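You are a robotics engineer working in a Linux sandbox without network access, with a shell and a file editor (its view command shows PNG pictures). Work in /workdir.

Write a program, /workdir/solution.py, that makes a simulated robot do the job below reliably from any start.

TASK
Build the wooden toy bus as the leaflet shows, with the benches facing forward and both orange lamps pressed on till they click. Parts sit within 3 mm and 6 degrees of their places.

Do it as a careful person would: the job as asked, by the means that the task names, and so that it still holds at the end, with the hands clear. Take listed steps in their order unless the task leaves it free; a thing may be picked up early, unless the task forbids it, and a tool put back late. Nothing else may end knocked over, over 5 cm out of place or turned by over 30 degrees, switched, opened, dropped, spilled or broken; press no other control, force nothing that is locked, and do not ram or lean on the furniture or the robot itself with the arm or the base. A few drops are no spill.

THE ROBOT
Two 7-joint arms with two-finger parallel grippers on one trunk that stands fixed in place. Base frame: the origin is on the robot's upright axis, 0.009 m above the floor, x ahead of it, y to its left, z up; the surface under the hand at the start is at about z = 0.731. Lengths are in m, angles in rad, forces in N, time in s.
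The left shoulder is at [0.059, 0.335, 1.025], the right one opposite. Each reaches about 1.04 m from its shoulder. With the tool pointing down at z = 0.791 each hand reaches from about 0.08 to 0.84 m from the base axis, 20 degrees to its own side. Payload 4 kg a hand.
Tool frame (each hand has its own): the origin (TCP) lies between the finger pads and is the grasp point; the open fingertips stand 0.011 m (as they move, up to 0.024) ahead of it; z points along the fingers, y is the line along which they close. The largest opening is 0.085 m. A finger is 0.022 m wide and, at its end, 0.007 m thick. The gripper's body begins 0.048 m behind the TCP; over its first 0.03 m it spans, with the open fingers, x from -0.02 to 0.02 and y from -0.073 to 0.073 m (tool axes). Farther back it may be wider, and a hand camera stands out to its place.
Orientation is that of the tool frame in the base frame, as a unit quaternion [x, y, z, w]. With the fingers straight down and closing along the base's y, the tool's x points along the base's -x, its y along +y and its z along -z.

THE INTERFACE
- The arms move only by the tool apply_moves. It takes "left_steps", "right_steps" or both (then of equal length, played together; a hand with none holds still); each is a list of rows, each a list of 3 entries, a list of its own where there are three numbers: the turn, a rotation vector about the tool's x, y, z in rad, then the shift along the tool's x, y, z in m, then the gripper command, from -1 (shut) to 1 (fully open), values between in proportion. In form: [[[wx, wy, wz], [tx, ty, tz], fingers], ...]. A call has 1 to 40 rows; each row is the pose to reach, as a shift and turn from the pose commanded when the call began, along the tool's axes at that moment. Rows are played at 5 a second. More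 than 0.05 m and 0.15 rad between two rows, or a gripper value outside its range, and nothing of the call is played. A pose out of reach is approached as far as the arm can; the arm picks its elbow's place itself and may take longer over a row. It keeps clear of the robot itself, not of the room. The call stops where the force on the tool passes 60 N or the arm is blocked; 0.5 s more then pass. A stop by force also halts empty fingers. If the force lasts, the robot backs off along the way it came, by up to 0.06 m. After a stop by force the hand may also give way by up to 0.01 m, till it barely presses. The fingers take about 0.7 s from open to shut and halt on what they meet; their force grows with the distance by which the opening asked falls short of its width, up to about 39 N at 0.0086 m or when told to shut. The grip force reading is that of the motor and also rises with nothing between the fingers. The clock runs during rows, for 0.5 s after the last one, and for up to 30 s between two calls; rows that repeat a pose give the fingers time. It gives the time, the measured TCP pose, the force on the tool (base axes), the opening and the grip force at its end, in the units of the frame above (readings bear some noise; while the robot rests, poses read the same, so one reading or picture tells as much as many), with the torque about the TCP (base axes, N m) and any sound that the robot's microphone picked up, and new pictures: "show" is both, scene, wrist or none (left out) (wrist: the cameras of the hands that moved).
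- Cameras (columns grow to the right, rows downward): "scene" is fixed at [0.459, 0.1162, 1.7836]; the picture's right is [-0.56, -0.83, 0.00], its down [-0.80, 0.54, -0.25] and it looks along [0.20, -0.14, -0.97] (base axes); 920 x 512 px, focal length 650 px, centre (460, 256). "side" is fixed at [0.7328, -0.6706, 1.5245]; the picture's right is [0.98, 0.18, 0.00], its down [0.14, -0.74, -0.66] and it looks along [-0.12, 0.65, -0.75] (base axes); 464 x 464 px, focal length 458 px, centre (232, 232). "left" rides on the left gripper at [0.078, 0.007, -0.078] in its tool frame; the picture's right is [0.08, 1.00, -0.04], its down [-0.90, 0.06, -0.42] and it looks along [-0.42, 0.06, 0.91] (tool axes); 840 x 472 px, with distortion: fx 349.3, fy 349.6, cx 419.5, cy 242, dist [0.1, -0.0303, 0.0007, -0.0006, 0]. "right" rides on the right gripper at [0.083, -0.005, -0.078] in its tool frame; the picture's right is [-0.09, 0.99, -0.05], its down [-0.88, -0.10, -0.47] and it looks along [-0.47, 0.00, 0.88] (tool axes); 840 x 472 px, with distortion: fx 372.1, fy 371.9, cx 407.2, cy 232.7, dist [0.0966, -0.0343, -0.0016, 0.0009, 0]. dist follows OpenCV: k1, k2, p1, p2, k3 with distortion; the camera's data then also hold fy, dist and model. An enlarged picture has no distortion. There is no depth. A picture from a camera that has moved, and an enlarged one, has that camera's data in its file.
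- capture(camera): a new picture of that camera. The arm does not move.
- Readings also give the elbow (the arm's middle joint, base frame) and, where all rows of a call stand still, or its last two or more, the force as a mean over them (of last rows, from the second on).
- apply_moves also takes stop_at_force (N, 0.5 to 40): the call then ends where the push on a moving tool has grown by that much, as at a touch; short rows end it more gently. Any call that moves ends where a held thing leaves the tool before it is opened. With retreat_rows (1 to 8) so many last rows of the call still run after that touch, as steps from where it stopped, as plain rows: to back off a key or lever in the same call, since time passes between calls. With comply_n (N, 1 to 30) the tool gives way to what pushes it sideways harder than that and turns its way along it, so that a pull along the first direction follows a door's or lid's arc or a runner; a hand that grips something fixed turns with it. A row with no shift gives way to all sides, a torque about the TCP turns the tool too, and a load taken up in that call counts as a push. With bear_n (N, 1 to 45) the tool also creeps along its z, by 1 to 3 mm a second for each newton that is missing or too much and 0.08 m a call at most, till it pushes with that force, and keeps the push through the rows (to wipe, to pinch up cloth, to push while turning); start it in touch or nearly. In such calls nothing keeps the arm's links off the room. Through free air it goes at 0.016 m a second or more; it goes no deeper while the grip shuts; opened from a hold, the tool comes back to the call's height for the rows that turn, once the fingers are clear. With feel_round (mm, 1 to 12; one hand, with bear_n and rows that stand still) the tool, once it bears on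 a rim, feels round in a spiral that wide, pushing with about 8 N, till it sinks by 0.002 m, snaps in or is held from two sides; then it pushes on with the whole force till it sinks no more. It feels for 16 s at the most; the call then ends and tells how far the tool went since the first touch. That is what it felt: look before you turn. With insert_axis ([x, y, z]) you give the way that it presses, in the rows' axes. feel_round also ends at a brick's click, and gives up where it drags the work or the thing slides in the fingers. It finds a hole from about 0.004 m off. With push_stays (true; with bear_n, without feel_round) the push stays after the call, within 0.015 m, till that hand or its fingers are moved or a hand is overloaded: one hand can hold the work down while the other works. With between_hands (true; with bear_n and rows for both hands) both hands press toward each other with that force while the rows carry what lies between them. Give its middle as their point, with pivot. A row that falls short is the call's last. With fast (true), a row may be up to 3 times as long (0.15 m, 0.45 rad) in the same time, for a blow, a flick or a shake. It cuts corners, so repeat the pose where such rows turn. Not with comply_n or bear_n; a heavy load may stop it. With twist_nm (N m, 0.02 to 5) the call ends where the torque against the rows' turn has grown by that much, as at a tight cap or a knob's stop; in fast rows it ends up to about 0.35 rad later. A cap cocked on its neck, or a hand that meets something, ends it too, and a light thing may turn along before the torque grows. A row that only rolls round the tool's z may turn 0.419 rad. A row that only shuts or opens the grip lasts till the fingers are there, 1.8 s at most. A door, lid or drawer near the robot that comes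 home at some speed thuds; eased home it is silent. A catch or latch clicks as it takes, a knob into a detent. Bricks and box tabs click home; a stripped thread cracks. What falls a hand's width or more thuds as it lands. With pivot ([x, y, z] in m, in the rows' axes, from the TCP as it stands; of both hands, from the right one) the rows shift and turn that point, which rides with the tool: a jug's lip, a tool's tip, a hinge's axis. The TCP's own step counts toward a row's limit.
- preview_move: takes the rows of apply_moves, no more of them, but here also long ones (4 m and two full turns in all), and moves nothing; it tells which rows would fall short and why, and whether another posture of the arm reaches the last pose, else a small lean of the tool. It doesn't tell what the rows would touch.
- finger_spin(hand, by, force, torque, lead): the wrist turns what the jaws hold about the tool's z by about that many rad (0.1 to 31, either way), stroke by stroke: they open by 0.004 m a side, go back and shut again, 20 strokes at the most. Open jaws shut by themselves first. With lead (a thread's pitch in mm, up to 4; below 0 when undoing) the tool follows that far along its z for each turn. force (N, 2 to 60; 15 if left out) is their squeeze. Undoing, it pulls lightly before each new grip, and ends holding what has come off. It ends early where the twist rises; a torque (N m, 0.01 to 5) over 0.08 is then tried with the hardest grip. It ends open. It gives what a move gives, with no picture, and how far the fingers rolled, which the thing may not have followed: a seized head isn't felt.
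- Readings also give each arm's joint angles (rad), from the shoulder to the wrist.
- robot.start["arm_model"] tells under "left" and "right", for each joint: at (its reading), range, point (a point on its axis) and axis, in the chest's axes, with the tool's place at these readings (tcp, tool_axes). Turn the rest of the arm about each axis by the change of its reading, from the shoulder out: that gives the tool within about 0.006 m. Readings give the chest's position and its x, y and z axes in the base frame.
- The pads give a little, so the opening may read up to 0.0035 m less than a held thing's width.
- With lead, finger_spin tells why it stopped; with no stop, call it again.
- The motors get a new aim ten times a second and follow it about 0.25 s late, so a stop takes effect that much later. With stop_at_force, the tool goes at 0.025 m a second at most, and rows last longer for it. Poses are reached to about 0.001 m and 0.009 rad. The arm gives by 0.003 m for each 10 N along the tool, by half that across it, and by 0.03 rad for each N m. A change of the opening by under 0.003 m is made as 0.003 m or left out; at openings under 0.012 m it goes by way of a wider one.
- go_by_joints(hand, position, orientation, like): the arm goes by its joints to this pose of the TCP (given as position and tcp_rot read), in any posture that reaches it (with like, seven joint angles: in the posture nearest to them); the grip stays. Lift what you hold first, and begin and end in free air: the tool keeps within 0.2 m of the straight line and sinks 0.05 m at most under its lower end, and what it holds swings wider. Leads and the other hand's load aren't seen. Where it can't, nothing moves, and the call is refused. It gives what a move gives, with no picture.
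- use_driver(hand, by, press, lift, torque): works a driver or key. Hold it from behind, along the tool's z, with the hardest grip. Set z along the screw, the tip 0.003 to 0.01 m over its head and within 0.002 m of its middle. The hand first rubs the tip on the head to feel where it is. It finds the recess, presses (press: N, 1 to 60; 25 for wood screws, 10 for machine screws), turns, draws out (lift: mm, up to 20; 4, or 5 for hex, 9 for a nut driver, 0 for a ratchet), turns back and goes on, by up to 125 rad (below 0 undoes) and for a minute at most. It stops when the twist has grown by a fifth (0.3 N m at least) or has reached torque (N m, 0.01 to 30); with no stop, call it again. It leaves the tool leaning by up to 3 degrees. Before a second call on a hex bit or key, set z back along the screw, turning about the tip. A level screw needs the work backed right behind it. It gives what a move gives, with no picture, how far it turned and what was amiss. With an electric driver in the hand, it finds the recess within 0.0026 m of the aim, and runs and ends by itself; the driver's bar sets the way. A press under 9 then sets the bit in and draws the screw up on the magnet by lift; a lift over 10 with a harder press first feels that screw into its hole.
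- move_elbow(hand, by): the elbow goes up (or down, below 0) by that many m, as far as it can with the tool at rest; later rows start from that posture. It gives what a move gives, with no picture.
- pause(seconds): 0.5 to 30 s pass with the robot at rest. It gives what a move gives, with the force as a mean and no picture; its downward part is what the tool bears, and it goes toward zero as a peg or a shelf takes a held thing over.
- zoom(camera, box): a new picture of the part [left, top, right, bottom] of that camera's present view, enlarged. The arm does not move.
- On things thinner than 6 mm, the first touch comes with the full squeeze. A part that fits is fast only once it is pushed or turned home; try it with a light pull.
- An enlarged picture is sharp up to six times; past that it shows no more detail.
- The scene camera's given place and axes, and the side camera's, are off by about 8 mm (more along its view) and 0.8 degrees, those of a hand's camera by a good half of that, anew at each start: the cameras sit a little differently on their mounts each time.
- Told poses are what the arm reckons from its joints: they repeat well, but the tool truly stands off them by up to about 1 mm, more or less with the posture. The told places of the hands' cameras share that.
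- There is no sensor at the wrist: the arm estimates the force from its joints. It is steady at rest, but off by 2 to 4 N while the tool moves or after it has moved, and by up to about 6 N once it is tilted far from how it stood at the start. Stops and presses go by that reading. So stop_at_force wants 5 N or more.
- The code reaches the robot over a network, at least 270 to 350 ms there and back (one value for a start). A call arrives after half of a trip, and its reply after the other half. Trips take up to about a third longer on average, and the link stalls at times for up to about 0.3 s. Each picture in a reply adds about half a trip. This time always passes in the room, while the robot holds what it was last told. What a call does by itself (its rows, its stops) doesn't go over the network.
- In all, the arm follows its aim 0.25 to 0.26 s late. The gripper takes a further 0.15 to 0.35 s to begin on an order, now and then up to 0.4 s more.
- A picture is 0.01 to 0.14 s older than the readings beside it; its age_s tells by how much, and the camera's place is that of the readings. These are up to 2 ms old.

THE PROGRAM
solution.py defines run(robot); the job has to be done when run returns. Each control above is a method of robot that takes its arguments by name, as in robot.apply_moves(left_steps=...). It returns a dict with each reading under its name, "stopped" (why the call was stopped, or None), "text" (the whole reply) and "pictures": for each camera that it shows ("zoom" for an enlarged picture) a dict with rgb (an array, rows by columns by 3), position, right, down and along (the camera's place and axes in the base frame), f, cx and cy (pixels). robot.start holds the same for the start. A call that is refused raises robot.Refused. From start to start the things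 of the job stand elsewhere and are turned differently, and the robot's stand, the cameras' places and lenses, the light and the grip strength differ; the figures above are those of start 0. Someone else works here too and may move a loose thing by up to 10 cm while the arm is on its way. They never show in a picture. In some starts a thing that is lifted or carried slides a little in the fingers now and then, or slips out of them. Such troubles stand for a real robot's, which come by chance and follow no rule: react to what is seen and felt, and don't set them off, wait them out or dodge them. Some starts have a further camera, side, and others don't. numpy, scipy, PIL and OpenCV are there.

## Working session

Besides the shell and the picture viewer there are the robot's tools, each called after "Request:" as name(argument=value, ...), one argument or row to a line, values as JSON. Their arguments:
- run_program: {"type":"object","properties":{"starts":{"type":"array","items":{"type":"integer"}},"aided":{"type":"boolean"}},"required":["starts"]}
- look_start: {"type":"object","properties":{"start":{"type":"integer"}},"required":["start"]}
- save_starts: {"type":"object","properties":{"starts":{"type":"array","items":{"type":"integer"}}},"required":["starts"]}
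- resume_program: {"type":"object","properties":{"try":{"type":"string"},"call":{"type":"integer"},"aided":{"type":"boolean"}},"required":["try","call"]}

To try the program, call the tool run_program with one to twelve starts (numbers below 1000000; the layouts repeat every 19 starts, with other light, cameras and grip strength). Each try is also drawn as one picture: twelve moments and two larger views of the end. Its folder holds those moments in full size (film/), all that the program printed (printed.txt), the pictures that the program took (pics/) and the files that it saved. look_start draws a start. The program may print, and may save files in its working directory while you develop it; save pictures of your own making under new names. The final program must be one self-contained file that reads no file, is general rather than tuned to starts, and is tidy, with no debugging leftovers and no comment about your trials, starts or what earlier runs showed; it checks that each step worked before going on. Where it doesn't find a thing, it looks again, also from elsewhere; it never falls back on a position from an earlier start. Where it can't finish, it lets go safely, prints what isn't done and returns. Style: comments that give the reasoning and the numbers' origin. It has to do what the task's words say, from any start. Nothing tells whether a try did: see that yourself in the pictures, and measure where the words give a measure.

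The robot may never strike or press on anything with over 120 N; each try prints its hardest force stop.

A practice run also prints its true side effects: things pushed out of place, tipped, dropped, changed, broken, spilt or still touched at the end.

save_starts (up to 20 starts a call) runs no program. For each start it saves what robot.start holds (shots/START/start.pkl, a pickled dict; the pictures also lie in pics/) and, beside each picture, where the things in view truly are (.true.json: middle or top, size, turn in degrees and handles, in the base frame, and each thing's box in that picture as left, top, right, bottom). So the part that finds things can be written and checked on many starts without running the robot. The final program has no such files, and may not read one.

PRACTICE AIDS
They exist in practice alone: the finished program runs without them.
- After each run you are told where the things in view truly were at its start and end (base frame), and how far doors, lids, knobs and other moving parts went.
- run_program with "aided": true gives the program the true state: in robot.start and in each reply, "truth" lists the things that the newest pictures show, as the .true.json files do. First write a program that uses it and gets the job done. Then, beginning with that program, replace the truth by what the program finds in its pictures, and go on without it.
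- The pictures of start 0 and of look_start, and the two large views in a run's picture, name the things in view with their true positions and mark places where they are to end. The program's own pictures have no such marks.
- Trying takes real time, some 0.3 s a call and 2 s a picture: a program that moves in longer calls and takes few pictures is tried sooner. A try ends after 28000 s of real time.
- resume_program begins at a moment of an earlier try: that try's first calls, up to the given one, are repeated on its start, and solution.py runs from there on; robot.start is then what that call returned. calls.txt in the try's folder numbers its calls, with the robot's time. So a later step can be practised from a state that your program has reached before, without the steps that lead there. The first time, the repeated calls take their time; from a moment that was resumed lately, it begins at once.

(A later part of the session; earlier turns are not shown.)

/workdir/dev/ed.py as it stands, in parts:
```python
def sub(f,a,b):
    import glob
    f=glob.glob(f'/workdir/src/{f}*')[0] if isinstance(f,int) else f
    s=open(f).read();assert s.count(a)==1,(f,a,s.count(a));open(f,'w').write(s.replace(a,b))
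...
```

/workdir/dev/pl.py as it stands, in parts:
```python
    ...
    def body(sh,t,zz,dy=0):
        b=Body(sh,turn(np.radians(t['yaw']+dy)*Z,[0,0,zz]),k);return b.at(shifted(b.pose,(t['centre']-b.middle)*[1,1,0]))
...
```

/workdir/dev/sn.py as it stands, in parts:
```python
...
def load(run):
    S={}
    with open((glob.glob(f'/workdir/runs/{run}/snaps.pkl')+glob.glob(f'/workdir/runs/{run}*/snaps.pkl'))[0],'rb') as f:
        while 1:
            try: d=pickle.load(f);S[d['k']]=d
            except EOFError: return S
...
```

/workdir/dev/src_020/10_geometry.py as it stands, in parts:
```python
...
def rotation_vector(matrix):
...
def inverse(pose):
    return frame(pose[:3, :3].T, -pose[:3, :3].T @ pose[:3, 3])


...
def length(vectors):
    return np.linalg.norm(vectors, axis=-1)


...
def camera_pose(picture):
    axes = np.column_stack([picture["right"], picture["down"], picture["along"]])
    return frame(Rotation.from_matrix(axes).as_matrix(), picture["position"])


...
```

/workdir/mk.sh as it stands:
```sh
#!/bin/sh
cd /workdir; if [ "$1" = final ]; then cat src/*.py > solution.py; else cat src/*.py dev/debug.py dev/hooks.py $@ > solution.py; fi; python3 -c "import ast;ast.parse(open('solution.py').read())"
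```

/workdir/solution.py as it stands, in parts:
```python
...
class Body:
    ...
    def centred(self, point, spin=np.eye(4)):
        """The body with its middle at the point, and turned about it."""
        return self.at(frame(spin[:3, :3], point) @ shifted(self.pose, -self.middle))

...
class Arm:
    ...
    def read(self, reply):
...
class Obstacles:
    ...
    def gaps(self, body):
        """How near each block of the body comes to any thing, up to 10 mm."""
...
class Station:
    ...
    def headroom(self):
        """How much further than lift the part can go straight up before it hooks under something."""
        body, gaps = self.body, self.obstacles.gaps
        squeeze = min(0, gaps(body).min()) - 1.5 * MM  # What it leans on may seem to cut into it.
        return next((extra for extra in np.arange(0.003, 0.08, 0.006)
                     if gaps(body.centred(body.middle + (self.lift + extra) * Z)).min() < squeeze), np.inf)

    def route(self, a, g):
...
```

```bash
cd /workdir && cat src/40_arm.py src/35_cameras.py src/70_motion.py; cat dev/ed.py
```

```text
# ---------------------------------------------------------------------------
# The arms
# ---------------------------------------------------------------------------

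WIDEST = 0.085
EMPTY = 0.004  # No part is thinner than 7 mm.
NEAREST = 0.25  # A wrist keeps this far ahead, as the robot's chest ends at x = 0.15.


class Arm:
    """One arm: its kinematics, its latest readings and its moves."""

    def __init__(self, robot, side):
        self.robot, self.side = robot, side
        start = robot.start
        model = start["arm_model"][side]
        chest = frame(np.array(start["chest axes"]).T, start["chest position"])
        self.reference = np.array(model["at"])
        self.limits = np.array(model["range"])
        self.limits[3, 0] = 0.2  # A straighter elbow adds under 4 mm of reach, and jerks.
        self.limits[5, 0] = 0.05  # A wrist bent backward comes round again only in a wide swing.
        self.points = apply(chest, np.array(model["point"]))
        self.axes = unit(np.array(model["axis"]) @ chest[:3, :3].T)
        self.tool = chest @ frame(np.array(model["tool_axes"]).T, model["tcp"])
        self.shoulder = self.points[1]
        self.wrist = apply(inverse(self.tool), self.points[5])
        self.opening = WIDEST
        self.parked = False
        self.way_back = []
        self.barred = []  # Poses to which no way was found.
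        self.load = []
        self.clicked = False
        self.read(start)
        self.aim, self.readings = self.pose, 1

    def read(self, reply):
        side = self.side
        self.reply = reply
        self.pose = frame(Rotation.from_quat(reply[side + "_tcp_rot"]).as_matrix(),
                          reply[side + "_position"])
        self.joints = np.array(reply[side + "_joint angles"])
        self.width = reply[side + "_grip_width"]
        self.clicked |= bool(re.search("heard:.*(snap|click)", reply["text"]))

    def forward(self, joints):
        """The tool's pose, and a point and the direction of each joint's axis."""
        spin, shift, points, axes = np.eye(3), np.zeros(3), [], []
        for point, axis, angle in zip(self.points, self.axes, joints - self.reference):
            points.append(spin @ point + shift)
            axes.append(spin @ axis)
            spin = spin @ rotation(axis * angle)
            shift = points[-1] - spin @ point
        return frame(spin, shift) @ self.tool, np.array(points), np.array(axes)

    def slack(self, joints):
        return min((joints - self.limits[:, 0]).min(), (self.limits[:, 1] - joints).min())

    def crowded(self, elbow):
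        """Whether the elbow would be over the trunk."""
        return max(elbow[0], elbow[1] * np.sign(self.shoulder[1])) < 0.15

    def stretch(self, pose):
        return length(apply(pose, self.wrist) - self.shoulder)

    def postures(self, pose):
        """Joint angles with the elbow up that reach the pose, the roomiest first."""
        upright, _, axes = self.forward(np.zeros(7))
        signs = np.sign(axes.sum(axis=1))  # Upright, the axes lie along z, y, z, y, z, y, z.
        wrist = apply(pose, self.wrist)
        bearing = np.arctan2(*(wrist - self.shoulder)[1::-1])
        found = []
        for swivel in (0, -0.5, 0.5, -1, 1):
            joints = np.array([signs[0] * bearing, 0.7, swivel, 1.3, 0, 0, 0])
            free = [0, 1, 3]
            for _ in range(9):
                tool, points, axes = self.forward(joints)
                miss = wrist - apply(tool, self.wrist)
                if length(miss) < 0.5 * MM:
                    break
                rates = np.cross(axes[free], points[5] - points[free]).T
                joints[free] += np.clip(np.linalg.lstsq(rates, miss, rcond=1e-3)[0], -0.6, 0.6)
            if length(miss) >= 0.5 * MM or self.crowded(points[3]):
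                continue
            spin = upright[:3, :3] @ tool[:3, :3].T @ pose[:3, :3] @ upright[:3, :3].T
            roll, bend = np.arctan2(spin[1, 2], spin[0, 2]), np.arccos(np.clip(spin[2, 2], -1, 1))
            last = heading(rotation(-bend * Y) @ rotation(-roll * Z) @ spin)
            found.append(np.concatenate([joints[:4], signs[4:] * (roll, bend, last)]))
        found = [joints for joints in found if self.slack(joints) > 0.1]
        return sorted(found, key=lambda q: 0.2 * abs(q[2]) + 0.1 * abs(q[4])
                      - min(self.slack(q), 0.6))

    def rehearse(self, joints, path):
        """The postures along a path, or None where it runs into a joint's end.

        Rows move the joints as little as they can, which the pseudo-inverse reproduces.
        """
        postures = []
        for pose in path:
            before = joints
            for _ in range(2):
                tool, points, axes = self.forward(joints)
                rates = np.vstack([np.cross(axes, tool[:3, 3] - points).T, axes.T])
                joints = joints + rates.T @ np.linalg.solve(
                    rates @ rates.T + 1e-5 * np.eye(6), twist_between(tool, pose))
            jerk = np.abs(joints - before).max()
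            if self.slack(joints) < 0.06 or jerk > 0.6 or self.crowded(points[3]):
                return None
            postures.append(joints)
        return postures

    def play(self, path, **options):
        """Go through the poses; False where the robot stopped or fell short."""
        fingers = 2 * min(self.opening / WIDEST, 1) - 1
        for begin in range(0, len(path), 40):
            poses = path[begin:begin + 40]
            steps = [inverse(self.aim) @ pose for pose in poses]
            rows = [[rotation_vector(step).tolist(), step[:3, 3].tolist(), float(fingers)]
                    for step in steps]
            self.read(self.robot.apply_moves(**{self.side + "_steps": rows}, **options))
            if self.reply["stopped"] or "out of reach" in self.reply["text"]:
                self.aim, self.readings = self.pose, 0
                return False
            # Rows count from the commanded pose, which is not told. After a stop it is taken as
            # the mean of the readings since, as each of them is off by about 0.4 mm.
            self.readings += 1
            self.aim = nudged(poses[-1], twist_between(poses[-1], self.pose) / self.readings)
        return True

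    def go(self, path):
        if not self.play(path):
            raise Setback(f"the {self.side} arm was stopped ({self.reply['stopped']})")

    def wipe(self, path, force, **options):
        """Go through the poses while pushing down with that force."""
        self.play(path, bear_n=force, insert_axis=(-self.aim[2, :3]).tolist(), **options)
        self.aim, self.readings = self.pose, 0

    def bear_down(self, force):
        """Push down for 1.5 s, giving way sideways so that nothing jams."""
        self.wipe([self.aim] * 8, force, comply_n=2)

    def set_opening(self, opening):
        self.opening = opening
        self.play([self.aim] * 3)

    def swing(self, pose, joints):
        """Go by joints; False where the robot finds no way."""
        try:
            self.read(self.robot.go_by_joints(
                hand=self.side, position=pose[:3, 3].tolist(), like=joints.tolist(),
                orientation=Rotation.from_matrix(pose[:3, :3]).as_quat().tolist()))
        except self.robot.Refused:
            return False
        if self.reply["stopped"]:
            self.aim, self.readings = self.pose, 0
            raise Setback(f"the {self.side} arm was stopped ({self.reply['stopped']})")
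        self.aim, self.readings = pose, 20
        return True

    def rise(self):
        """Go back up the route on which the hand came down, slowly at first."""
        higher = [pose for pose in self.way_back if pose[2, 3] > self.aim[2, 3] + 5 * MM]
        if higher:
            self.go(straight(self.aim, higher[0], 0.008) + higher[1:])
        self.way_back = []


class Camera:
    """A camera, with what has been learnt of its colour cast and of how it truly sits."""

    def __init__(self, robot, name, arm=None):
        self.robot, self.name, self.arm = robot, name, arm
        self.first = robot.start["pictures"][name]
        self.carried = inverse(self.carrier()) @ camera_pose(self.first)
        self.mount = np.eye(4)
        # The told places are off by about 8 mm and 0.8 degrees, a hand's by a good half of that.
        self.doubt = np.repeat([0.008, 0.014], 3) * (0.6 if arm else 1)
        self.gain = np.ones(3)

    def carrier(self):
        return self.arm.pose if self.arm else np.eye(4)

    def balance(self, seen, true):
        self.gain *= unit(true) / unit(seen)

    def view_of(self, picture):
        arm = self.arm
        return View(np.clip(picture["rgb"] * self.gain / 255, 0, 1).astype(np.float32),
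                    camera_pose(picture) @ self.mount, picture["f"],
                    np.array([picture["cx"], picture["cy"]]) - 0.5,
                    [hand(arm.pose, arm.width), *moved(arm.load, arm.pose)] if arm else [])

    def enlarge(self, low, high):
        box = [int(edge) for edge in (*low, *high)]
        return self.view_of(self.robot.zoom(camera=self.name, box=box)["pictures"]["zoom"])

    def shoot(self, points=None):
        """An enlarged picture of the points; of the whole field if none are given."""
        size = np.array(self.first["rgb"].shape[1::-1])
        if points is None:
            return self.enlarge((0, 0), size)
        seen = apply(inverse(self.carrier() @ self.carried @ self.mount), points)
        pixels = np.clip(self.first["f"] * seen[:, :2] / np.maximum(seen[:, 2:], 0.01)
                         + (self.first["cx"], self.first["cy"]), 0, size)
        half = size / 2 * np.clip(1.15 * (np.ptp(pixels, axis=0) / size).max(), 0.25, 1)
        middle = np.clip((pixels.min(axis=0) + pixels.max(axis=0)) / 2, half, size - half)
        return self.enlarge(middle - half, middle + half)

    def overview(self):
        """The whole field, then its four overlapping quarters."""
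        size = np.array(self.first["rgb"].shape[1::-1])
        return [self.shoot(), *(self.enlarge(size * corner, size * corner + size * 0.58)
                                for corner in itertools.product((0, 0.42), repeat=2))]


def calibrate(sightings):
    """Find the chassis' pose and size and the cameras' mounts, all at once.

    A sighting is a camera, its view and the chassis as found in that view alone.
    """
    cameras = list(dict.fromkeys(camera for camera, _, _ in sightings))
    last = sightings[-1][2]
    chassis = last.at(turn(heading(last.pose) * Z, last.pose[:3, 3]))
    told = [view.pose @ inverse(camera.mount) for camera, view, _ in sightings]
    # Each view has a slack of its own, as the tool stands up to 1 mm off its told pose.
    # At first that takes up all by which the view disagrees with the last.
    slack = np.array([twist_between(view.pose, chassis.pose @ inverse(found.pose) @ view.pose)
                      for _, view, found in sightings])
    doubt = np.concatenate([[0.02, 0.02, 0.02, 0.001, 0.001, 0.1, 0.05],
                            *(camera.doubt for camera in cameras),
                            np.tile(np.repeat([0.5 * MM, 0.002], 3), len(sightings))])
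    first_slack = 7 + 6 * len(cameras)
    total = np.concatenate([np.zeros(first_slack), slack.ravel()])
    for reach in MM * np.array([6, 6, 5, 4, 3, 2, 1.5, 1, 1, 1]):
        body = Body(CHASSIS, nudged(chassis.pose, total[:6]), chassis.scale + total[6])
        for camera, twist in zip(cameras, total[7:first_slack].reshape(-1, 6)):
            camera.mount = turn(twist[3:], twist[:3])
        rows = []
        for i, (camera, view, _) in enumerate(sightings):
            mount, own = 7 + 6 * cameras.index(camera), first_slack + 6 * i
            view.pose = nudged(told[i] @ camera.mount, total[own:own + 6])
            points, across, weights = view.edges(body, [])
            offsets, strength = view.edge_offsets(points, across, reach)
            own_axes = np.kron(np.eye(2), view.pose[:3, :3])
            rates = np.zeros((len(points), len(doubt)))
            rates[:, :6] = edge_rates(points, across, body.pose[:3, 3])
            rates[:, 6] = ((points - body.pose[:3, 3]) * across).sum(axis=1)
            rates[:, own:own + 6] = -edge_rates(points, across, view.eye)
            rates[:, mount:mount + 6] = rates[:, own:own + 6] @ own_axes
            rows.append((rates * doubt, offsets, weights * strength))
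            if camera.arm and reach < 4 * MM:
                # The open pads tie the camera to the fingers, whatever the arm's errors.
                fingers = Body(OPEN_PADS, view.pose @ inverse(camera.carried @ camera.mount))
                points, across, weights = view.edges(fingers, [], blinded=False)
                offsets, strength = view.edge_offsets(points, across, reach)
                rates = np.zeros((len(points), len(doubt)))
                rates[:, mount:mount + 6] = -edge_rates(points, across, view.eye) @ own_axes
                rows.append((rates * doubt, offsets, weights * strength))
        total += doubt * robust_step(*map(np.concatenate, zip(*rows)), total / doubt, reach)
    if np.abs(total / doubt)[first_slack:].max() > 6:  # No error of the arm is that large.
        raise Setback("the chassis has moved between the pictures")
    return body


# ---------------------------------------------------------------------------
# Getting about. Only one arm works at a time; the other waits beside its shoulder.
# ---------------------------------------------------------------------------

# Out of the other arm's way and of the scene camera's, with the last joint near its middle.
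PARKING = {"left": downward(3.0, (0.25, 0.6, 1.05)), "right": downward(1.5, (0.25, -0.6, 1.05))}


def corrected(route, low):
    """The route moved so that it ends at low, as long as that is about what was planned."""
    change = twist_between(route.path[-1], low)
    if length(change[:3]) > 0.012 or length(change[3:]) > 0.12:
        raise Setback("things have shifted since the move was planned")
    return route._replace(path=[nudged(pose, change) for pose in route.path])


class Pilot:
    """Takes the hands from place to place above the things on the table."""

    def __init__(self, arms, place):
        self.arms, self.place = arms, place

    def travel(self, arm, pose, joints):
        """Go straight if that ends in the wanted posture, else by joints."""
        obstacles = Obstacles(self.place)

        def clear(poses):
            return all(obstacles.passable(pose, arm.width, arm.load) for pose in poses)

        rows = straight(arm.aim, pose)
        passed = arm.rehearse(arm.joints, rows)
        if passed and np.abs(passed[-1] - joints).max() < 0.3 and clear(rows[1:]):
            arm.go(rows)
            return
        # The joints take the hand along an arc; if that is not clear, it is drawn in and up.
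        for detour in (0, 0.04, 0.1, 0.2):
            middle = (arm.joints + joints) / 2
            halfway = arm.forward(middle)[0]
            via = shifted(halfway, detour * (Z - 0.7 * X))
            passed = arm.rehearse(middle, straight(halfway, via))
            if (passed and clear(arm.forward(between)[0] for end in (arm.joints, joints)
                                 for between in np.linspace(passed[-1], end, 8, endpoint=False))
                    and (not detour or arm.swing(via, passed[-1])) and arm.swing(pose, joints)):
                return
        arm.barred.append(pose)
        raise NoWay(f"the {arm.side} arm found no way")

    def park(self, but=None):
        for arm in self.arms:
            if arm is not but and not arm.parked:
                arm.rise()
                self.travel(arm, PARKING[arm.side], arm.postures(PARKING[arm.side])[0])
                arm.parked = True

    def send(self, arm, pose, joints):
        self.park(but=arm)
        arm.rise()
        arm.parked = False
        self.travel(arm, pose, joints)

    def descend(self, route, stage):
        """Go down the route to that stage, joining it on the way if the hand is close to it."""
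        arm, path = route.arm, route.path[:stage + 1]
        offsets = np.array([twist_between(arm.aim, pose) for pose in path])
        nearest = length(offsets[:, :3]).argmin()
        rows = straight(arm.aim, path[nearest]) + path[nearest + 1:]
        if (length(offsets[nearest, :3]) > 0.04 or length(offsets[nearest, 3:]) > 0.3
                or not arm.rehearse(arm.joints, rows + route.path[stage + 1:])):
            self.send(arm, path[0], route.joints)
            rows = path
        if not arm.load and abs(route.opening - arm.opening) > MM:
            arm.opening = route.opening
            rows += path[-1:] * (6 - len(rows))  # The fingers take up to 1.4 s.
        arm.way_back = route.path[::-1]
        arm.go(rows)

    def look_from(self, camera, point, distance, yaw, leans):
        """Aim a hand's camera at the point, with the first lean that the arm can take, if any."""
        arm, obstacles = camera.arm, Obstacles(self.place)
        bearing = np.arctan2(*(point - arm.shoulder)[1::-1])
        for further, lean in itertools.product((0, 0.08), leans):
            axes = turn(bearing * Z) @ turn(-lean * Y) @ downward(yaw)
            # A little above the picture's middle, the fingers are out of the way.
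            aim = (distance + further) * (Z - 0.13 * Y)
            pose = shifted(axes, point - apply(axes @ camera.carried, aim))
            postures = arm.postures(pose)
            if (postures and apply(pose, arm.wrist)[0] > NEAREST - 0.05
                    and obstacles.passable(shifted(pose, -0.03 * Z), arm.width, arm.load)):
                with contextlib.suppress(NoWay):
                    self.send(arm, pose, postures[0])
                    return True
        return False


def sub(f,a,b):
    import glob
    f=glob.glob(f'/workdir/src/{f}*')[0] if isinstance(f,int) else f
    s=open(f).read();assert s.count(a)==1,(f,a,s.count(a));open(f,'w').write(s.replace(a,b))
def between(f,a,b,new):
    import glob
    f=glob.glob(f'/workdir/src/{f}*')[0] if isinstance(f,int) else f
    s=open(f).read();assert s.count(a)==1,(f,a,s.count(a));i=s.index(a);j=s.index(b,i+1) if b else len(s);open(f,'w').write(s[:i]+new+s[j:])
```

```bash
cd /workdir && cat src/50_workplace.py; cat dev/sn.py; ls runs/020_start410/pics | sed -n 1,12p; grep -n "^\[4[6-9][0-9] " runs/020_start410/log.txt | cut -c1-170 | head -40
```

```text
# ---------------------------------------------------------------------------
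# What is known of the workplace
# ---------------------------------------------------------------------------

def resized(body, eye, level):
    """The body that looks the same from the eye, but has its origin on that level."""
    ratio = (level - eye[2]) / (body.pose[2, 3] - eye[2])
    return Body(body.shape, frame(body.pose[:3, :3], eye + ratio * (body.pose[:3, 3] - eye)),
                ratio * body.scale)


def on(base, name, place):
    """The part of that name, at a place (mm) on the chassis or the rack."""
    return Body(PARTS[name].shape, frame(base.pose[:3, :3], base.world(np.array(place) * MM)), base.scale)


class Workplace:
    """The table and the things on it, as last seen."""

    def __init__(self):
        self.table = 0.735  # The task gives this to about 1 cm; the hands' cameras then measure it.
        self.scale = 0.97
        self.outline = None
        self.things = {}
        self.riders = {"chassis": [], "rack": []}
        self.askew = set()
        self.held = None
        self.handled = set()
        self.last_seen = 0.6 * X

    def group(self, name):
        """The name, and those of the parts that move with it."""
        return [name, *self.riders.get(name, ())]

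    def bodies(self, names):
        return [self.things[name] for name in names]

    def without(self, *names):
        return [body for name, body in self.things.items() if name not in names]

    def loose(self):
        """The parts that lie about; large and gaudy ones first, as they are surest to be found."""
        placed = [*self.riders["chassis"], *self.riders["rack"], self.held]
        return sorted((name for name in PARTS if name not in placed),
                      key=lambda name: ("green" in name, -PARTS[name].shape.radius))

    def lose(self, name):
        """Note that a part has left its place."""
        self.last_seen = self.things.pop(name).middle
        self.askew.discard(name)
        self.handled.add(name)
        self.riders["rack"] = [rider for rider in self.riders["rack"] if rider != name]

    def freedom(self, name):
        return ASKEW if name in self.askew or name in self.riders["rack"] else STANDING

    def inland(self, point):
        """How far the point lies inside the table's edge."""
        return cv2.pointPolygonTest(self.outline, (float(point[0]), float(point[1])), True)

    def credit(self, body, views, others):
        """1 for a body that stands free and in sight, down to 0 for one that is buried or hidden.

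        The few edges that such a pose leaves to be seen would fit almost anywhere.
        """
        shape = body.shape
        core = body.world(shape.skin - 3.5 * MM * shape.skin_normals)  # Allows for errors of seeing.
        inside = [other.shape.distance(other.local(core)) < 0 for other in others
                  if length(other.middle - body.middle) < other.radius + body.radius]
        buried = np.any([core[:, 2] < self.table, *inside], axis=0).mean()  # A tenon is up to a third.
        seen = max(view.share(body, others) for view in views)
        return np.clip(1.7 - 2 * buried, 0, 1) * min(1.0, 2 * seen)

    def table_colour(self, views):
        """The table's colour in the pictures: it is most of the greener half of what lies ahead."""
        grid = lattice(np.arange(0.4, 0.9, 0.01), np.arange(-0.7, 0.7, 0.01), [self.table])
        samples = [view.sample(view.rgb, grid[view.shows(grid)]) for view in views]
        colours = unit(np.vstack(samples) + 0.01)
        greenness = np.log(colours) @ (-1, 2, -1)
        return np.median(colours[greenness >= np.median(greenness)], axis=0)

    def bare(self, view):
        """The pixels of the table's tint. That lies 0.08 from grey, whatever the camera's cast."""
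        tint = unit(cv2.blur(view.rgb, (3, 3)) / self.table_colour([view]))
        return length(tint - unit(np.ones(3))) < 0.037

    def find_table(self, view):
        green = ndimage.binary_opening(ndimage.median_filter(self.bare(view), 3), iterations=3)
        labels, _ = ndimage.label(ndimage.binary_closing(green, iterations=4))
        pixels = np.argwhere(labels == np.bincount(labels[labels > 0]).argmax())[::7, ::-1]
        self.outline = cv2.convexHull(np.float32(view.on_level(pixels, self.table)[:, :2]))

    def hunt(self, bodies, views, others, freedom=STANDING, count=7):
        """Look for the bodies all over the first view; the others show parts of it larger."""
        lead = bodies[0]
        places = [place for place in blobs(views[0], lead, others) if self.inland(place) > 0]
        best = 0.0, bodies
        for place in places[:count]:
            rim = place + 1.2 * lead.radius * np.array([X, -X, Y, -Y])
            view = max(views, key=lambda view: (view.shows(rim).sum(), view.focal))
            trial = moved(bodies, frame(origin=place - lead.middle))
            score, found = locate(trial, view, others, freedom, 0.6 * lead.radius)
            if freedom is STANDING:
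                score *= self.credit(found[0], [view], others)
            if score > best[0] and view.shows(found[0].corners()).mean() > 0.6:
                best = score, found
            if best[0] > SURE + 0.1:
                break
        return best

    def find_chassis(self, view):
        """A first guess from the scene camera alone, or None."""
        level = self.table + self.scale * DECK_HEIGHT
        guess = Body(CHASSIS, frame(origin=level * Z), self.scale)
        score, (chassis,) = self.hunt([guess], [view], [], FLOATING)
        return resized(chassis, view.eye, level) if score > LIKELY else None

    def find_leaflet(self, view):
        """The tent card is where fine print is densest. It comes in sizes of its own."""
        light = view.lab()[..., 0]
        ink = np.float32(light < 0.75 * ndimage.grey_closing(light, 7)) * (
            ndimage.maximum_filter(light, 9) > np.percentile(light, 60))
        guess = Body(LEAFLET, frame(origin=self.table * Z))
        density = ndimage.gaussian_filter(ink, 0.07 / view.grain(self.things["chassis"].middle))
        places = view.on_level(np.indices(view.size).T, guess.middle[2]).reshape(-1, 3)
        behind = places[:, 0] > self.things["chassis"].middle[0] + 0.15
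        place = places[np.argmax(density.ravel() * behind)]
        pose = shifted(guess.pose, place - guess.middle)
        others, found = self.without("leaflet"), []
        for scale in np.geomspace(0.9, 1.35, 8):
            bodies = [Body(LEAFLET, pose, scale)]
            for reach, angles in ((0.18, np.linspace(-1, 1, 21)), (0.08, np.linspace(-0.2, 0.2, 9))):
                _, bodies = max(search(bodies, view, others, reach, angles), key=first)
            bodies = fit(bodies, [view], others, FLOATING, 0.025)
            found.append((agreement(bodies, [view], others), bodies[0]))
        score, leaflet = max(found, key=first)
        self.things["leaflet"] = resized(leaflet, view.eye, self.table)
        return score

    def find_rack(self, views):
        if "rack" in self.things:
            self.follow("rack", views[:1])
            return
        rack = Body(RACK, frame(origin=self.table * Z), self.scale)
        parts = [on(rack, name, place) for name, place in RACK_PLACES.items()]
        score, bodies = self.hunt([rack, *parts], views, self.without(*RACK_PLACES))
        if score > LIKELY:
            self.riders["rack"] = list(RACK_PLACES)
            self.things.update(zip(self.group("rack"), bodies))

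    def find_part(self, name, views):
        """Look for a loose part: where it was, then anywhere on the table, on any side.

        It is taken to be where it was until it is clearly seen elsewhere. Gives the agreement.
        """
        part, others = PARTS[name], self.without(name)
        best, known = 0.0, self.things.get(name)
        if known is None and name in RACK_PLACES and "rack" in self.things:
            known = on(self.things["rack"], name, RACK_PLACES[name])
        if known:
            found = fit([known], views[-4:], others, self.freedom(name), 6 * MM)
            best = agreement(found, views[-4:], others)
            if best > LIKELY:
                best, self.things[name] = best + 0.1, found[0]
        for rest in part.rests:
            if best > SURE:
                break
            score, found = self.hunt([part.lying(rest, self.table, self.scale)], views, others)
            if score > max(best, LIKELY + 0.1 * (name in self.things)):
                best, self.things[name] = score, found[0]
                self.askew.discard(name)
        return best

    def suspects(self, name, view):
        """Spots of the part's colours that nothing known accounts for, the likeliest first."""
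        shape, others = PARTS[name].shape, self.without(name)
        grain = view.grain(view.on_level(view.size / 2, self.table))
        strange = np.max([view.paint(colour) for colour in set(shape.skin_colours) - {"wood"}], axis=0)
        strange *= ~self.bare(view) & ~view.covered([self.things["leaflet"]])
        for colour in PAINTS:
            known = ndimage.maximum_filter(view.covered(others, colour), round(0.008 / grain))
            strange *= 1 - known * view.paint(colour)
        # What falls comes to rest within 0.1 m as a rule, but it may bounce or roll much further.
        places = view.on_level(np.indices(view.size).T, self.table)
        nearness = 1 / (1 + length((places - self.last_seen)[..., :2]) / 0.1)
        heap = cv2.GaussianBlur(strange, (0, 0), 0.3 * shape.radius / grain)
        for pixel in peaks(heap * nearness, 0.02):
            if self.inland(view.on_level(pixel, self.table)) > 0.01:
                yield self.landing(name, view.eye, view.on_level(pixel, self.table))

    def landing(self, name, start, end):
        """About where the part's middle is, if it lies on the first thing on a line down."""
        slope = (end - start) / (end[2] - start[2])
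        points = end + np.outer(self.table + np.arange(0.25, 0, -0.005) - end[2], slope)
        surfaces = cKDTree(np.vstack([body.cloud() for body in self.without(name)]))
        met = next(iter(points[surfaces.query(points)[0] < 0.008]), points[-1])
        return met + min(0.35 * PARTS[name].shape.radius, 0.02) * slope

    def refit(self, views):
        """Refit bus and rack where the views show them; a falling part may have shoved them."""
        for base in self.riders:
            if base in self.things and views[-1].extent([self.things[base]], []) > 100:
                group = self.bodies(self.group(base))
                self.move(base, group[0].pose, fit(group, views, [], STANDING, 8 * MM)[0].pose)

    def examine(self, name, spot, views):
        """Look for a part at the spot, flat on the table or else at any angle.

        Gives the best agreement and the body that has it, which is noted if it is sure.
        """
        part = PARTS[name]
        # A loose neighbour that does not show in its place has been knocked aside.
        others = [body for other, body in self.things.items()
                  if length(body.middle - spot) < body.radius + 0.15
                  and (other not in self.loose() or agreement([body], views, []) > 0.15)]

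        def best(results):
            return max(((score * self.credit(found, views, others), found)
                        for score, (found,) in results[:30]), key=first)

        guesses = [locate([self.lying_at(part, rest, spot)], view, others, STANDING, 0.035)[1]
                   for rest in part.rests for view in views]
        score, found = flat = best(best_fits(guesses, views, others, STANDING, 3 * MM))
        if score < SURE + 0.15:
            guess = Body(part.shape, np.eye(4), self.scale).centred(spot)
            score, found = max(flat, best(locate_askew(guess, views, others, self.table)),
                               key=lambda result: result[0] + 0.05 * (result is flat))
        if score > SURE - 0.05:
            self.things[name] = found
            (self.askew.discard if found is flat[1] else self.askew.add)(name)
        return score, found

    def lying_at(self, part, rest, spot):
        body = part.lying(rest, self.table, self.scale)
        return body.at(shifted(body.pose, (*spot[:2], 0)))

    def settle(self, name, view):
        """Refit a part that does not lie flat. In the rack's slots, parts lean by up to 5 degrees."""
        body = self.things[name]
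        across, along, _ = body.pose[:3, :3].T
        foot = body.world(body.shape.corners[:, 2].min() * Z)
        guesses = [moved([body], about(foot, np.concatenate([shift * across, lean * along])))
                   for shift in (0, 0.006, -0.006) for lean in (0, 0.08, -0.08)]
        return best_fits(guesses, [view], self.without(name), ASKEW, 4 * MM)[0]

    def watch(self, wanted, view):
        """Note what has been moved within 0.15 m of where a hand's camera looks."""
        centre = view.on_level(view.centre, self.table)
        if wanted in self.riders["rack"]:
            self.follow("rack", [view], reach=8 * MM)
            for name in self.riders["rack"]:
                score, (found,) = self.settle(name, view)
                if score > SURE:
                    self.things[name] = found
        for name in self.loose():
            body = self.things.get(name)
            if (name != wanted and body and length(body.middle - centre) < 0.15
                    and view.share(body, self.without(name)) > 0.7):
                self.find_part(name, [view])

    def confirm(self, name, view):
        """Settle from close by how a part lies; False if it is not there."""
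        body, part, others = self.things[name], PARTS[name], self.without(name)
        if self.freedom(name) is ASKEW:
            score, found = self.settle(name, view)
        else:
            score, found = locate([body], view, others, STANDING, 0.012)
            for rest in part.rests if score < 0.8 or name in self.handled else ():
                rival = locate([self.lying_at(part, rest, body.middle)], view, others, STANDING, 0.015)
                score, found = max((score, found), rival, key=first)
        self.things[name] = found[0]
        if score < LIKELY:
            self.lose(name)
        return score >= LIKELY

    def seated(self, name, views):
        """Whether the part is seen in its seat, well within the 3 mm and 6 degrees asked for."""
        seat, others = self.seat(name), self.without(name)
        snug = fit([seat], views, others, SNUG, 2 * MM)
        free = fit([seat], views, others, TUMBLED / 3, 6 * MM)
        # The free fit also follows the picture's errors, so it has to be clearly the better.
        gain = edge_agreement(free, views, others) - edge_agreement(snug, views, others)
        found, = free if gain > 0.1 else snug
        angle = length(twist_between(PARTS[name].nearest_alike(seat.pose, found.pose), found.pose)[3:])
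        right = length(found.middle - seat.middle) < 2.3 * MM and angle < 0.08
        self.things[name] = seat if right else found
        self.askew.add(name)
        # Shade and glare dull the colours, so only their plain absence counts.
        if (edge_agreement([found], views, others) < LIKELY
                or colour_agreement([found], views, others) < 0.08):
            self.lose(name)
            return False
        return right

    def seat(self, name):
        return on(self.things["chassis"], name, SEATS[name])

    def move(self, name, old, new):
        """Move a thing and its riders as one of them has moved, from one pose to the other."""
        motion = about(old[:3, 3], twist_between(old, new))
        for member in self.group(name):
            self.things[member], = moved([self.things[member]], motion)

    def follow(self, name, views, members=None, reach=4 * MM):
        """Refine a thing's pose from the pictures; if it is not there, look around for it.

        Only the given members of its group are looked at. Gives the agreement.
        """
        members = members or self.group(name)
        bodies, others = self.bodies(members), self.without(*members)
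        found = fit(bodies, views, others, STANDING, reach)
        score = agreement(found, views[-1:], others)
        results = [(score, found, bodies)]
        bodies, others = self.bodies(self.group(name)), self.without(*self.group(name))
        if score < SURE:
            # A shove does not turn a thing end for end, however alike its two ends look.
            _, guess = max(search(bodies, views[-1], others, 0.11, np.linspace(-1.3, 1.3, 21)), key=first)
            score, found = best_fits([guess], views[-1:], others, STANDING, bodies[0].radius / 12)[0]
            results.append((score - 0.05, found, bodies))
        if max(results, key=first)[0] < LIKELY:
            results.append((*self.hunt(bodies, views[-1:], others, count=3), bodies))
        score, found, bodies = max(results, key=first)
        if score >= LIKELY:
            self.move(name, bodies[0].pose, found[0].pose)
        return score


from lib import *
def mk(L):
    out=[]
    for n,p,s in L:
        sh={'chassis':CHASSIS,'rack':RACK,'leaflet':LEAFLET}.get(n) or (PARTS[n].shape if n in PARTS else hand_shape(round(abs(n)*1e3)))
        b=Body(sh,p,s);b.name=n;out.append(b)
    return out
def load(run):
    S={}
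    with open((glob.glob(f'/workdir/runs/{run}/snaps.pkl')+glob.glob(f'/workdir/runs/{run}*/snaps.pkl'))[0],'rb') as f:
        while 1:
            try: d=pickle.load(f);S[d['k']]=d
            except EOFError: return S
def get(d):
    v=View(np.float32(cv2.imdecode(d['jpg'],1)[...,::-1]/255),d['pose'],d['f'],d['c'],mk(d['blinds']))
    return v,mk(d['bodies']),mk(d['others'])
def crop(v,B,O,size=500,m=1.3,draw=True,label=''):
    if B:
        p=np.clip(v.project(np.vstack([b.corners() for b in B])),0,v.size);c=(p.min(0)+p.max(0))/2;h=np.maximum(np.ptp(p,axis=0),20)*m/2
    else: c=v.size/2;h=v.size/2
    h=np.minimum(h,v.size/2);W=np.array([size,int(size*.7)]);k=(W/2/h).min()
    M=np.array([[k,0,W[0]/2-k*c[0]],[0,k,W[1]/2-k*c[1]]])
    v2=View(cv2.warpAffine(v.rgb,M,tuple(W),flags=cv2.INTER_CUBIC),v.pose,v.focal*k,M@[*v.centre,1],v.blinds)
    im=overlay(v2,B,O) if draw else u8(v2.rgb)
    cv2.putText(im,label,(3,14),0,.5,(255,255,255),1,cv2.LINE_AA);return im
def sheet(ims,cols=2,out='/tmp/o.png'):
    ims=ims+[ims[0]*0]*(-len(ims)%cols)
    cv2.imwrite(out,np.vstack([np.hstack(ims[i:i+cols]) for i in range(0,len(ims),cols)])[...,::-1])
def wsnap(run,s,k,extra=True):
    import types
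    S=load(f'{run:03d}_start{s}/');d=S[k];v,B,O=get(d);w=Workplace();w.table=d['table']
    for b in O+(B if extra else []):
        n=b.name
        if n=='left lamp' and n in w.things: n='right lamp'
        w.things[n]=b
    w.scale=w.things['chassis'].scale
    for n,b in w.things.items():
        if n in SEATS and length(w.seat(n).middle-b.middle)<.002: w.riders['chassis'].append(n)
        if n in RACK_PLACES and length(on(w.things['rack'],n,RACK_PLACES[n]).middle-b.middle)<.008: w.riders['rack'].append(n)
    st=pickle.load(open(f'/workdir/shots/{s if s<60 else s%19}/start.pkl','rb'));w.find_table(mkview(st['pictures']['scene']))
    rob=types.SimpleNamespace(start=st)
    return w,[Arm(rob,'left'),Arm(rob,'right')],S
if __name__=='__main__':
    S=load(sys.argv[1]);ims=[];cols=int(sys.argv[2])
    for a in sys.argv[3:]:
        d=S[int(a.rstrip('rw'))];v,B,O=get(d);ims.append(crop(v,B,O,1200//cols if cols>1 else 900,4 if 'w' in a else 1.3,'r' not in a,a+' '+d['tag']))
    sheet(ims,cols)
000_left.json
000_left.png
000_right.json
000_right.png
000_scene.json
000_scene.png
000_side.json
000_side.png
005_zoom.json
005_zoom.png
006_zoom.json
006_zoom.png
258:[462 956]  seated False [  0.4  -0.4   1.2   3.7   8.7 -20. ] LOST #128
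259:[462 956] PROBE roof False False 0.17 0.08 3
260:[462 956] plan roof left 0.6 w46 o62 lean 8/7  3s
261:[466 966]  confirm 0.99/0.99 #129
262:[466 966] plan roof left 0.5 w46 o62 lean 8/7  0s
263:[468 969]  near [-0.1 -0.  -0.   0.3  0.4 -0.2] 0.97 #130
264:[469 973]   guarded True [-0.   0.3 -0.6  0.3  1.2  2.3] [0.6, -0.7, 1.4]
265:[471 978]  picked width 46.1 46.2
266:[472 980]   > apply_moves {} stopped in row 4 (left hand): the held thing left the tool; the commanded pose is now the measured one
268:[479 988]  seated False [ -0.1  -0.    0.7 -12.4  26.5 -20.8] LOST #131
269:[485 995]  follow chassis [-0.4 -0.3 -0.4 -1.4  0.1  0. ] 0.72 #132
270:[485 995]  follow rack [-0.2 -0.2 -0.2 -1.9  2.2  2.3] 0.69 #133
271:[485 995] find roof 0.53 2s [787.2 104.7 747.7] #134
272:[485 995] survey done 14s
273:[491 1012] EXAMINE roof True askew [787.2 104.5 748.1] 0.96 [786.4 103.  747.3] [-0. -0.  1.] 84s true  #135 #136 #137
274:[491 1012] plan roof NONE 0s
275:[491 1012] SLIDE roof [786.  105.2 781.4] 20 [-22.8 -85.    0. ] 1s
276:[494 1053]   > apply_moves {'stop_at_force': 6} stopped in row 21 (left hand): the force on the tool changed by as much as was asked; the commanded pose now lies on t
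277:[494 1053]   guarded False [ 0.4 -0.3  3.4  0.7 -2.  -3.9] [-1.4, -1.4, 0.8]
278:[495 1059]   bear 6 True [ 0.2 -0.8  0.   0.   0.   0. ] [-1.6, 1.1, 5.4]
```

```bash
cd /workdir && cat > dev/mkres.py <<'E'
# python3 dev/mkres.py RUN START CALL -> dev/resume.py (harness for resume_program)
from sn import *
import json
run,s,call=map(int,sys.argv[1:4]);d=f'/workdir/runs/{run:03d}_start{s}/'
S=load(f'{run:03d}_start{s}/')
st=pickle.load(open(f'/workdir/shots/{s%19}/start.pkl','rb'))
mounts={}
for k,x in S.items():
    for n in range(x['n'],x['n']-8,-1):
        try: j=json.load(open(d+f'pics/{n:03d}_zoom.json'))
        except FileNotFoundError: continue
        m=inverse(camera_pose(j))@x['pose']
        if length(m[:3,3])<.04 and length(rotation_vector(m))<.08:
            mounts.setdefault(tuple(np.round(m[:3,3]*1e3,1)),[]).append((k,n,m,j))
        break
for key,v in mounts.items(): print(key,len(v),v[0][:2],np.round(v[0][3]['position'],2),{a:b for a,b in v[0][3].items() if a in('camera','name')})
pickle.dump(mounts,open('/tmp/mounts.pkl','wb'))
E
timeout 300 python3 dev/mkres.py 20 410 480; cat runs/020_start410/pics/481_zoom.json
```

```text
(np.float64(38.3), np.float64(-1.3), np.float64(8.6)) 2 (25, 112) [0.67 0.14 1.04] {}
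(np.float64(2.6), np.float64(-1.5), np.float64(9.6)) 1 (31, 125) [0.62 0.17 1.1 ] {}
(np.float64(2.3), np.float64(2.5), np.float64(-1.2)) 12 (138, 502) [0.79 0.05 1.78] {}
(np.float64(14.5), np.float64(-11.9), np.float64(7.4)) 1 (161, 557) [0.8  0.11 1.05] {}
(np.float64(5.5), np.float64(5.8), np.float64(5.1)) 1 (167, 575) [0.71 0.08 1.05] {}
(np.float64(14.2), np.float64(-10.6), np.float64(7.8)) 1 (173, 593) [0.79 0.11 1.05] {}cat: runs/020_start410/pics/481_zoom.json: No such file or directory
```

```bash
cd /workdir && python3 - <<'E'
exec(open('dev/ed.py').read())
sub(60,'''        return next((extra for extra in np.arange(0.003, 0.08, 0.006)
                     if gaps(body.centred(body.middle + (self.lift + extra) * Z)).min() < squeeze), np.inf)
''','''        hooked = (extra for extra in np.arange(0.003, 0.08, 0.006)
                  if gaps(body.centred(body.middle + (self.lift + extra) * Z)).min() < squeeze)
        return next(hooked, np.inf)
''')
E
./mk.sh final && wc solution.py && sed -n 1,40p solution.py
```

```text
  2495  14909 122534 solution.py
"""Build the wooden toy bus in the order of its leaflet.

Each part is known by a model of a few blocks. The cameras find a part by its colours, and
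fix its pose by laying the model's edges on those in the picture. The chassis serves as the
target on which the cameras, the table's height and the kit's size are measured first.

For each part, a grip is chosen that leaves the fingers room both where the part lies and in
its seat; where there is none, the part is set down on the way and gripped anew. Over the bus,
one picture shows the part in the fingers together with its seat, so that the errors of arm
and camera cancel. The part is then lowered by feel, and checked by sight or by its click.
Whatever goes amiss raises a Setback, upon which the robot looks again and plans anew.

Lengths are in m and angles in rad, except that the models are written in mm.
"""

import collections
import contextlib
import functools
import itertools
import operator
import re

import cv2
import numpy as np
from scipy import ndimage
from scipy.sparse.csgraph import dijkstra
from scipy.spatial import ConvexHull, cKDTree
from scipy.spatial.transform import Rotation

MM = 0.001
X, Y, Z = np.eye(3)
first = operator.itemgetter(0)


# ---------------------------------------------------------------------------
# Poses: 4 x 4 matrices that take a thing's own coordinates to its parent's.
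# ---------------------------------------------------------------------------

def rotation(vector):
    return cv2.Rodrigues(np.asarray(vector, float))[0]
```

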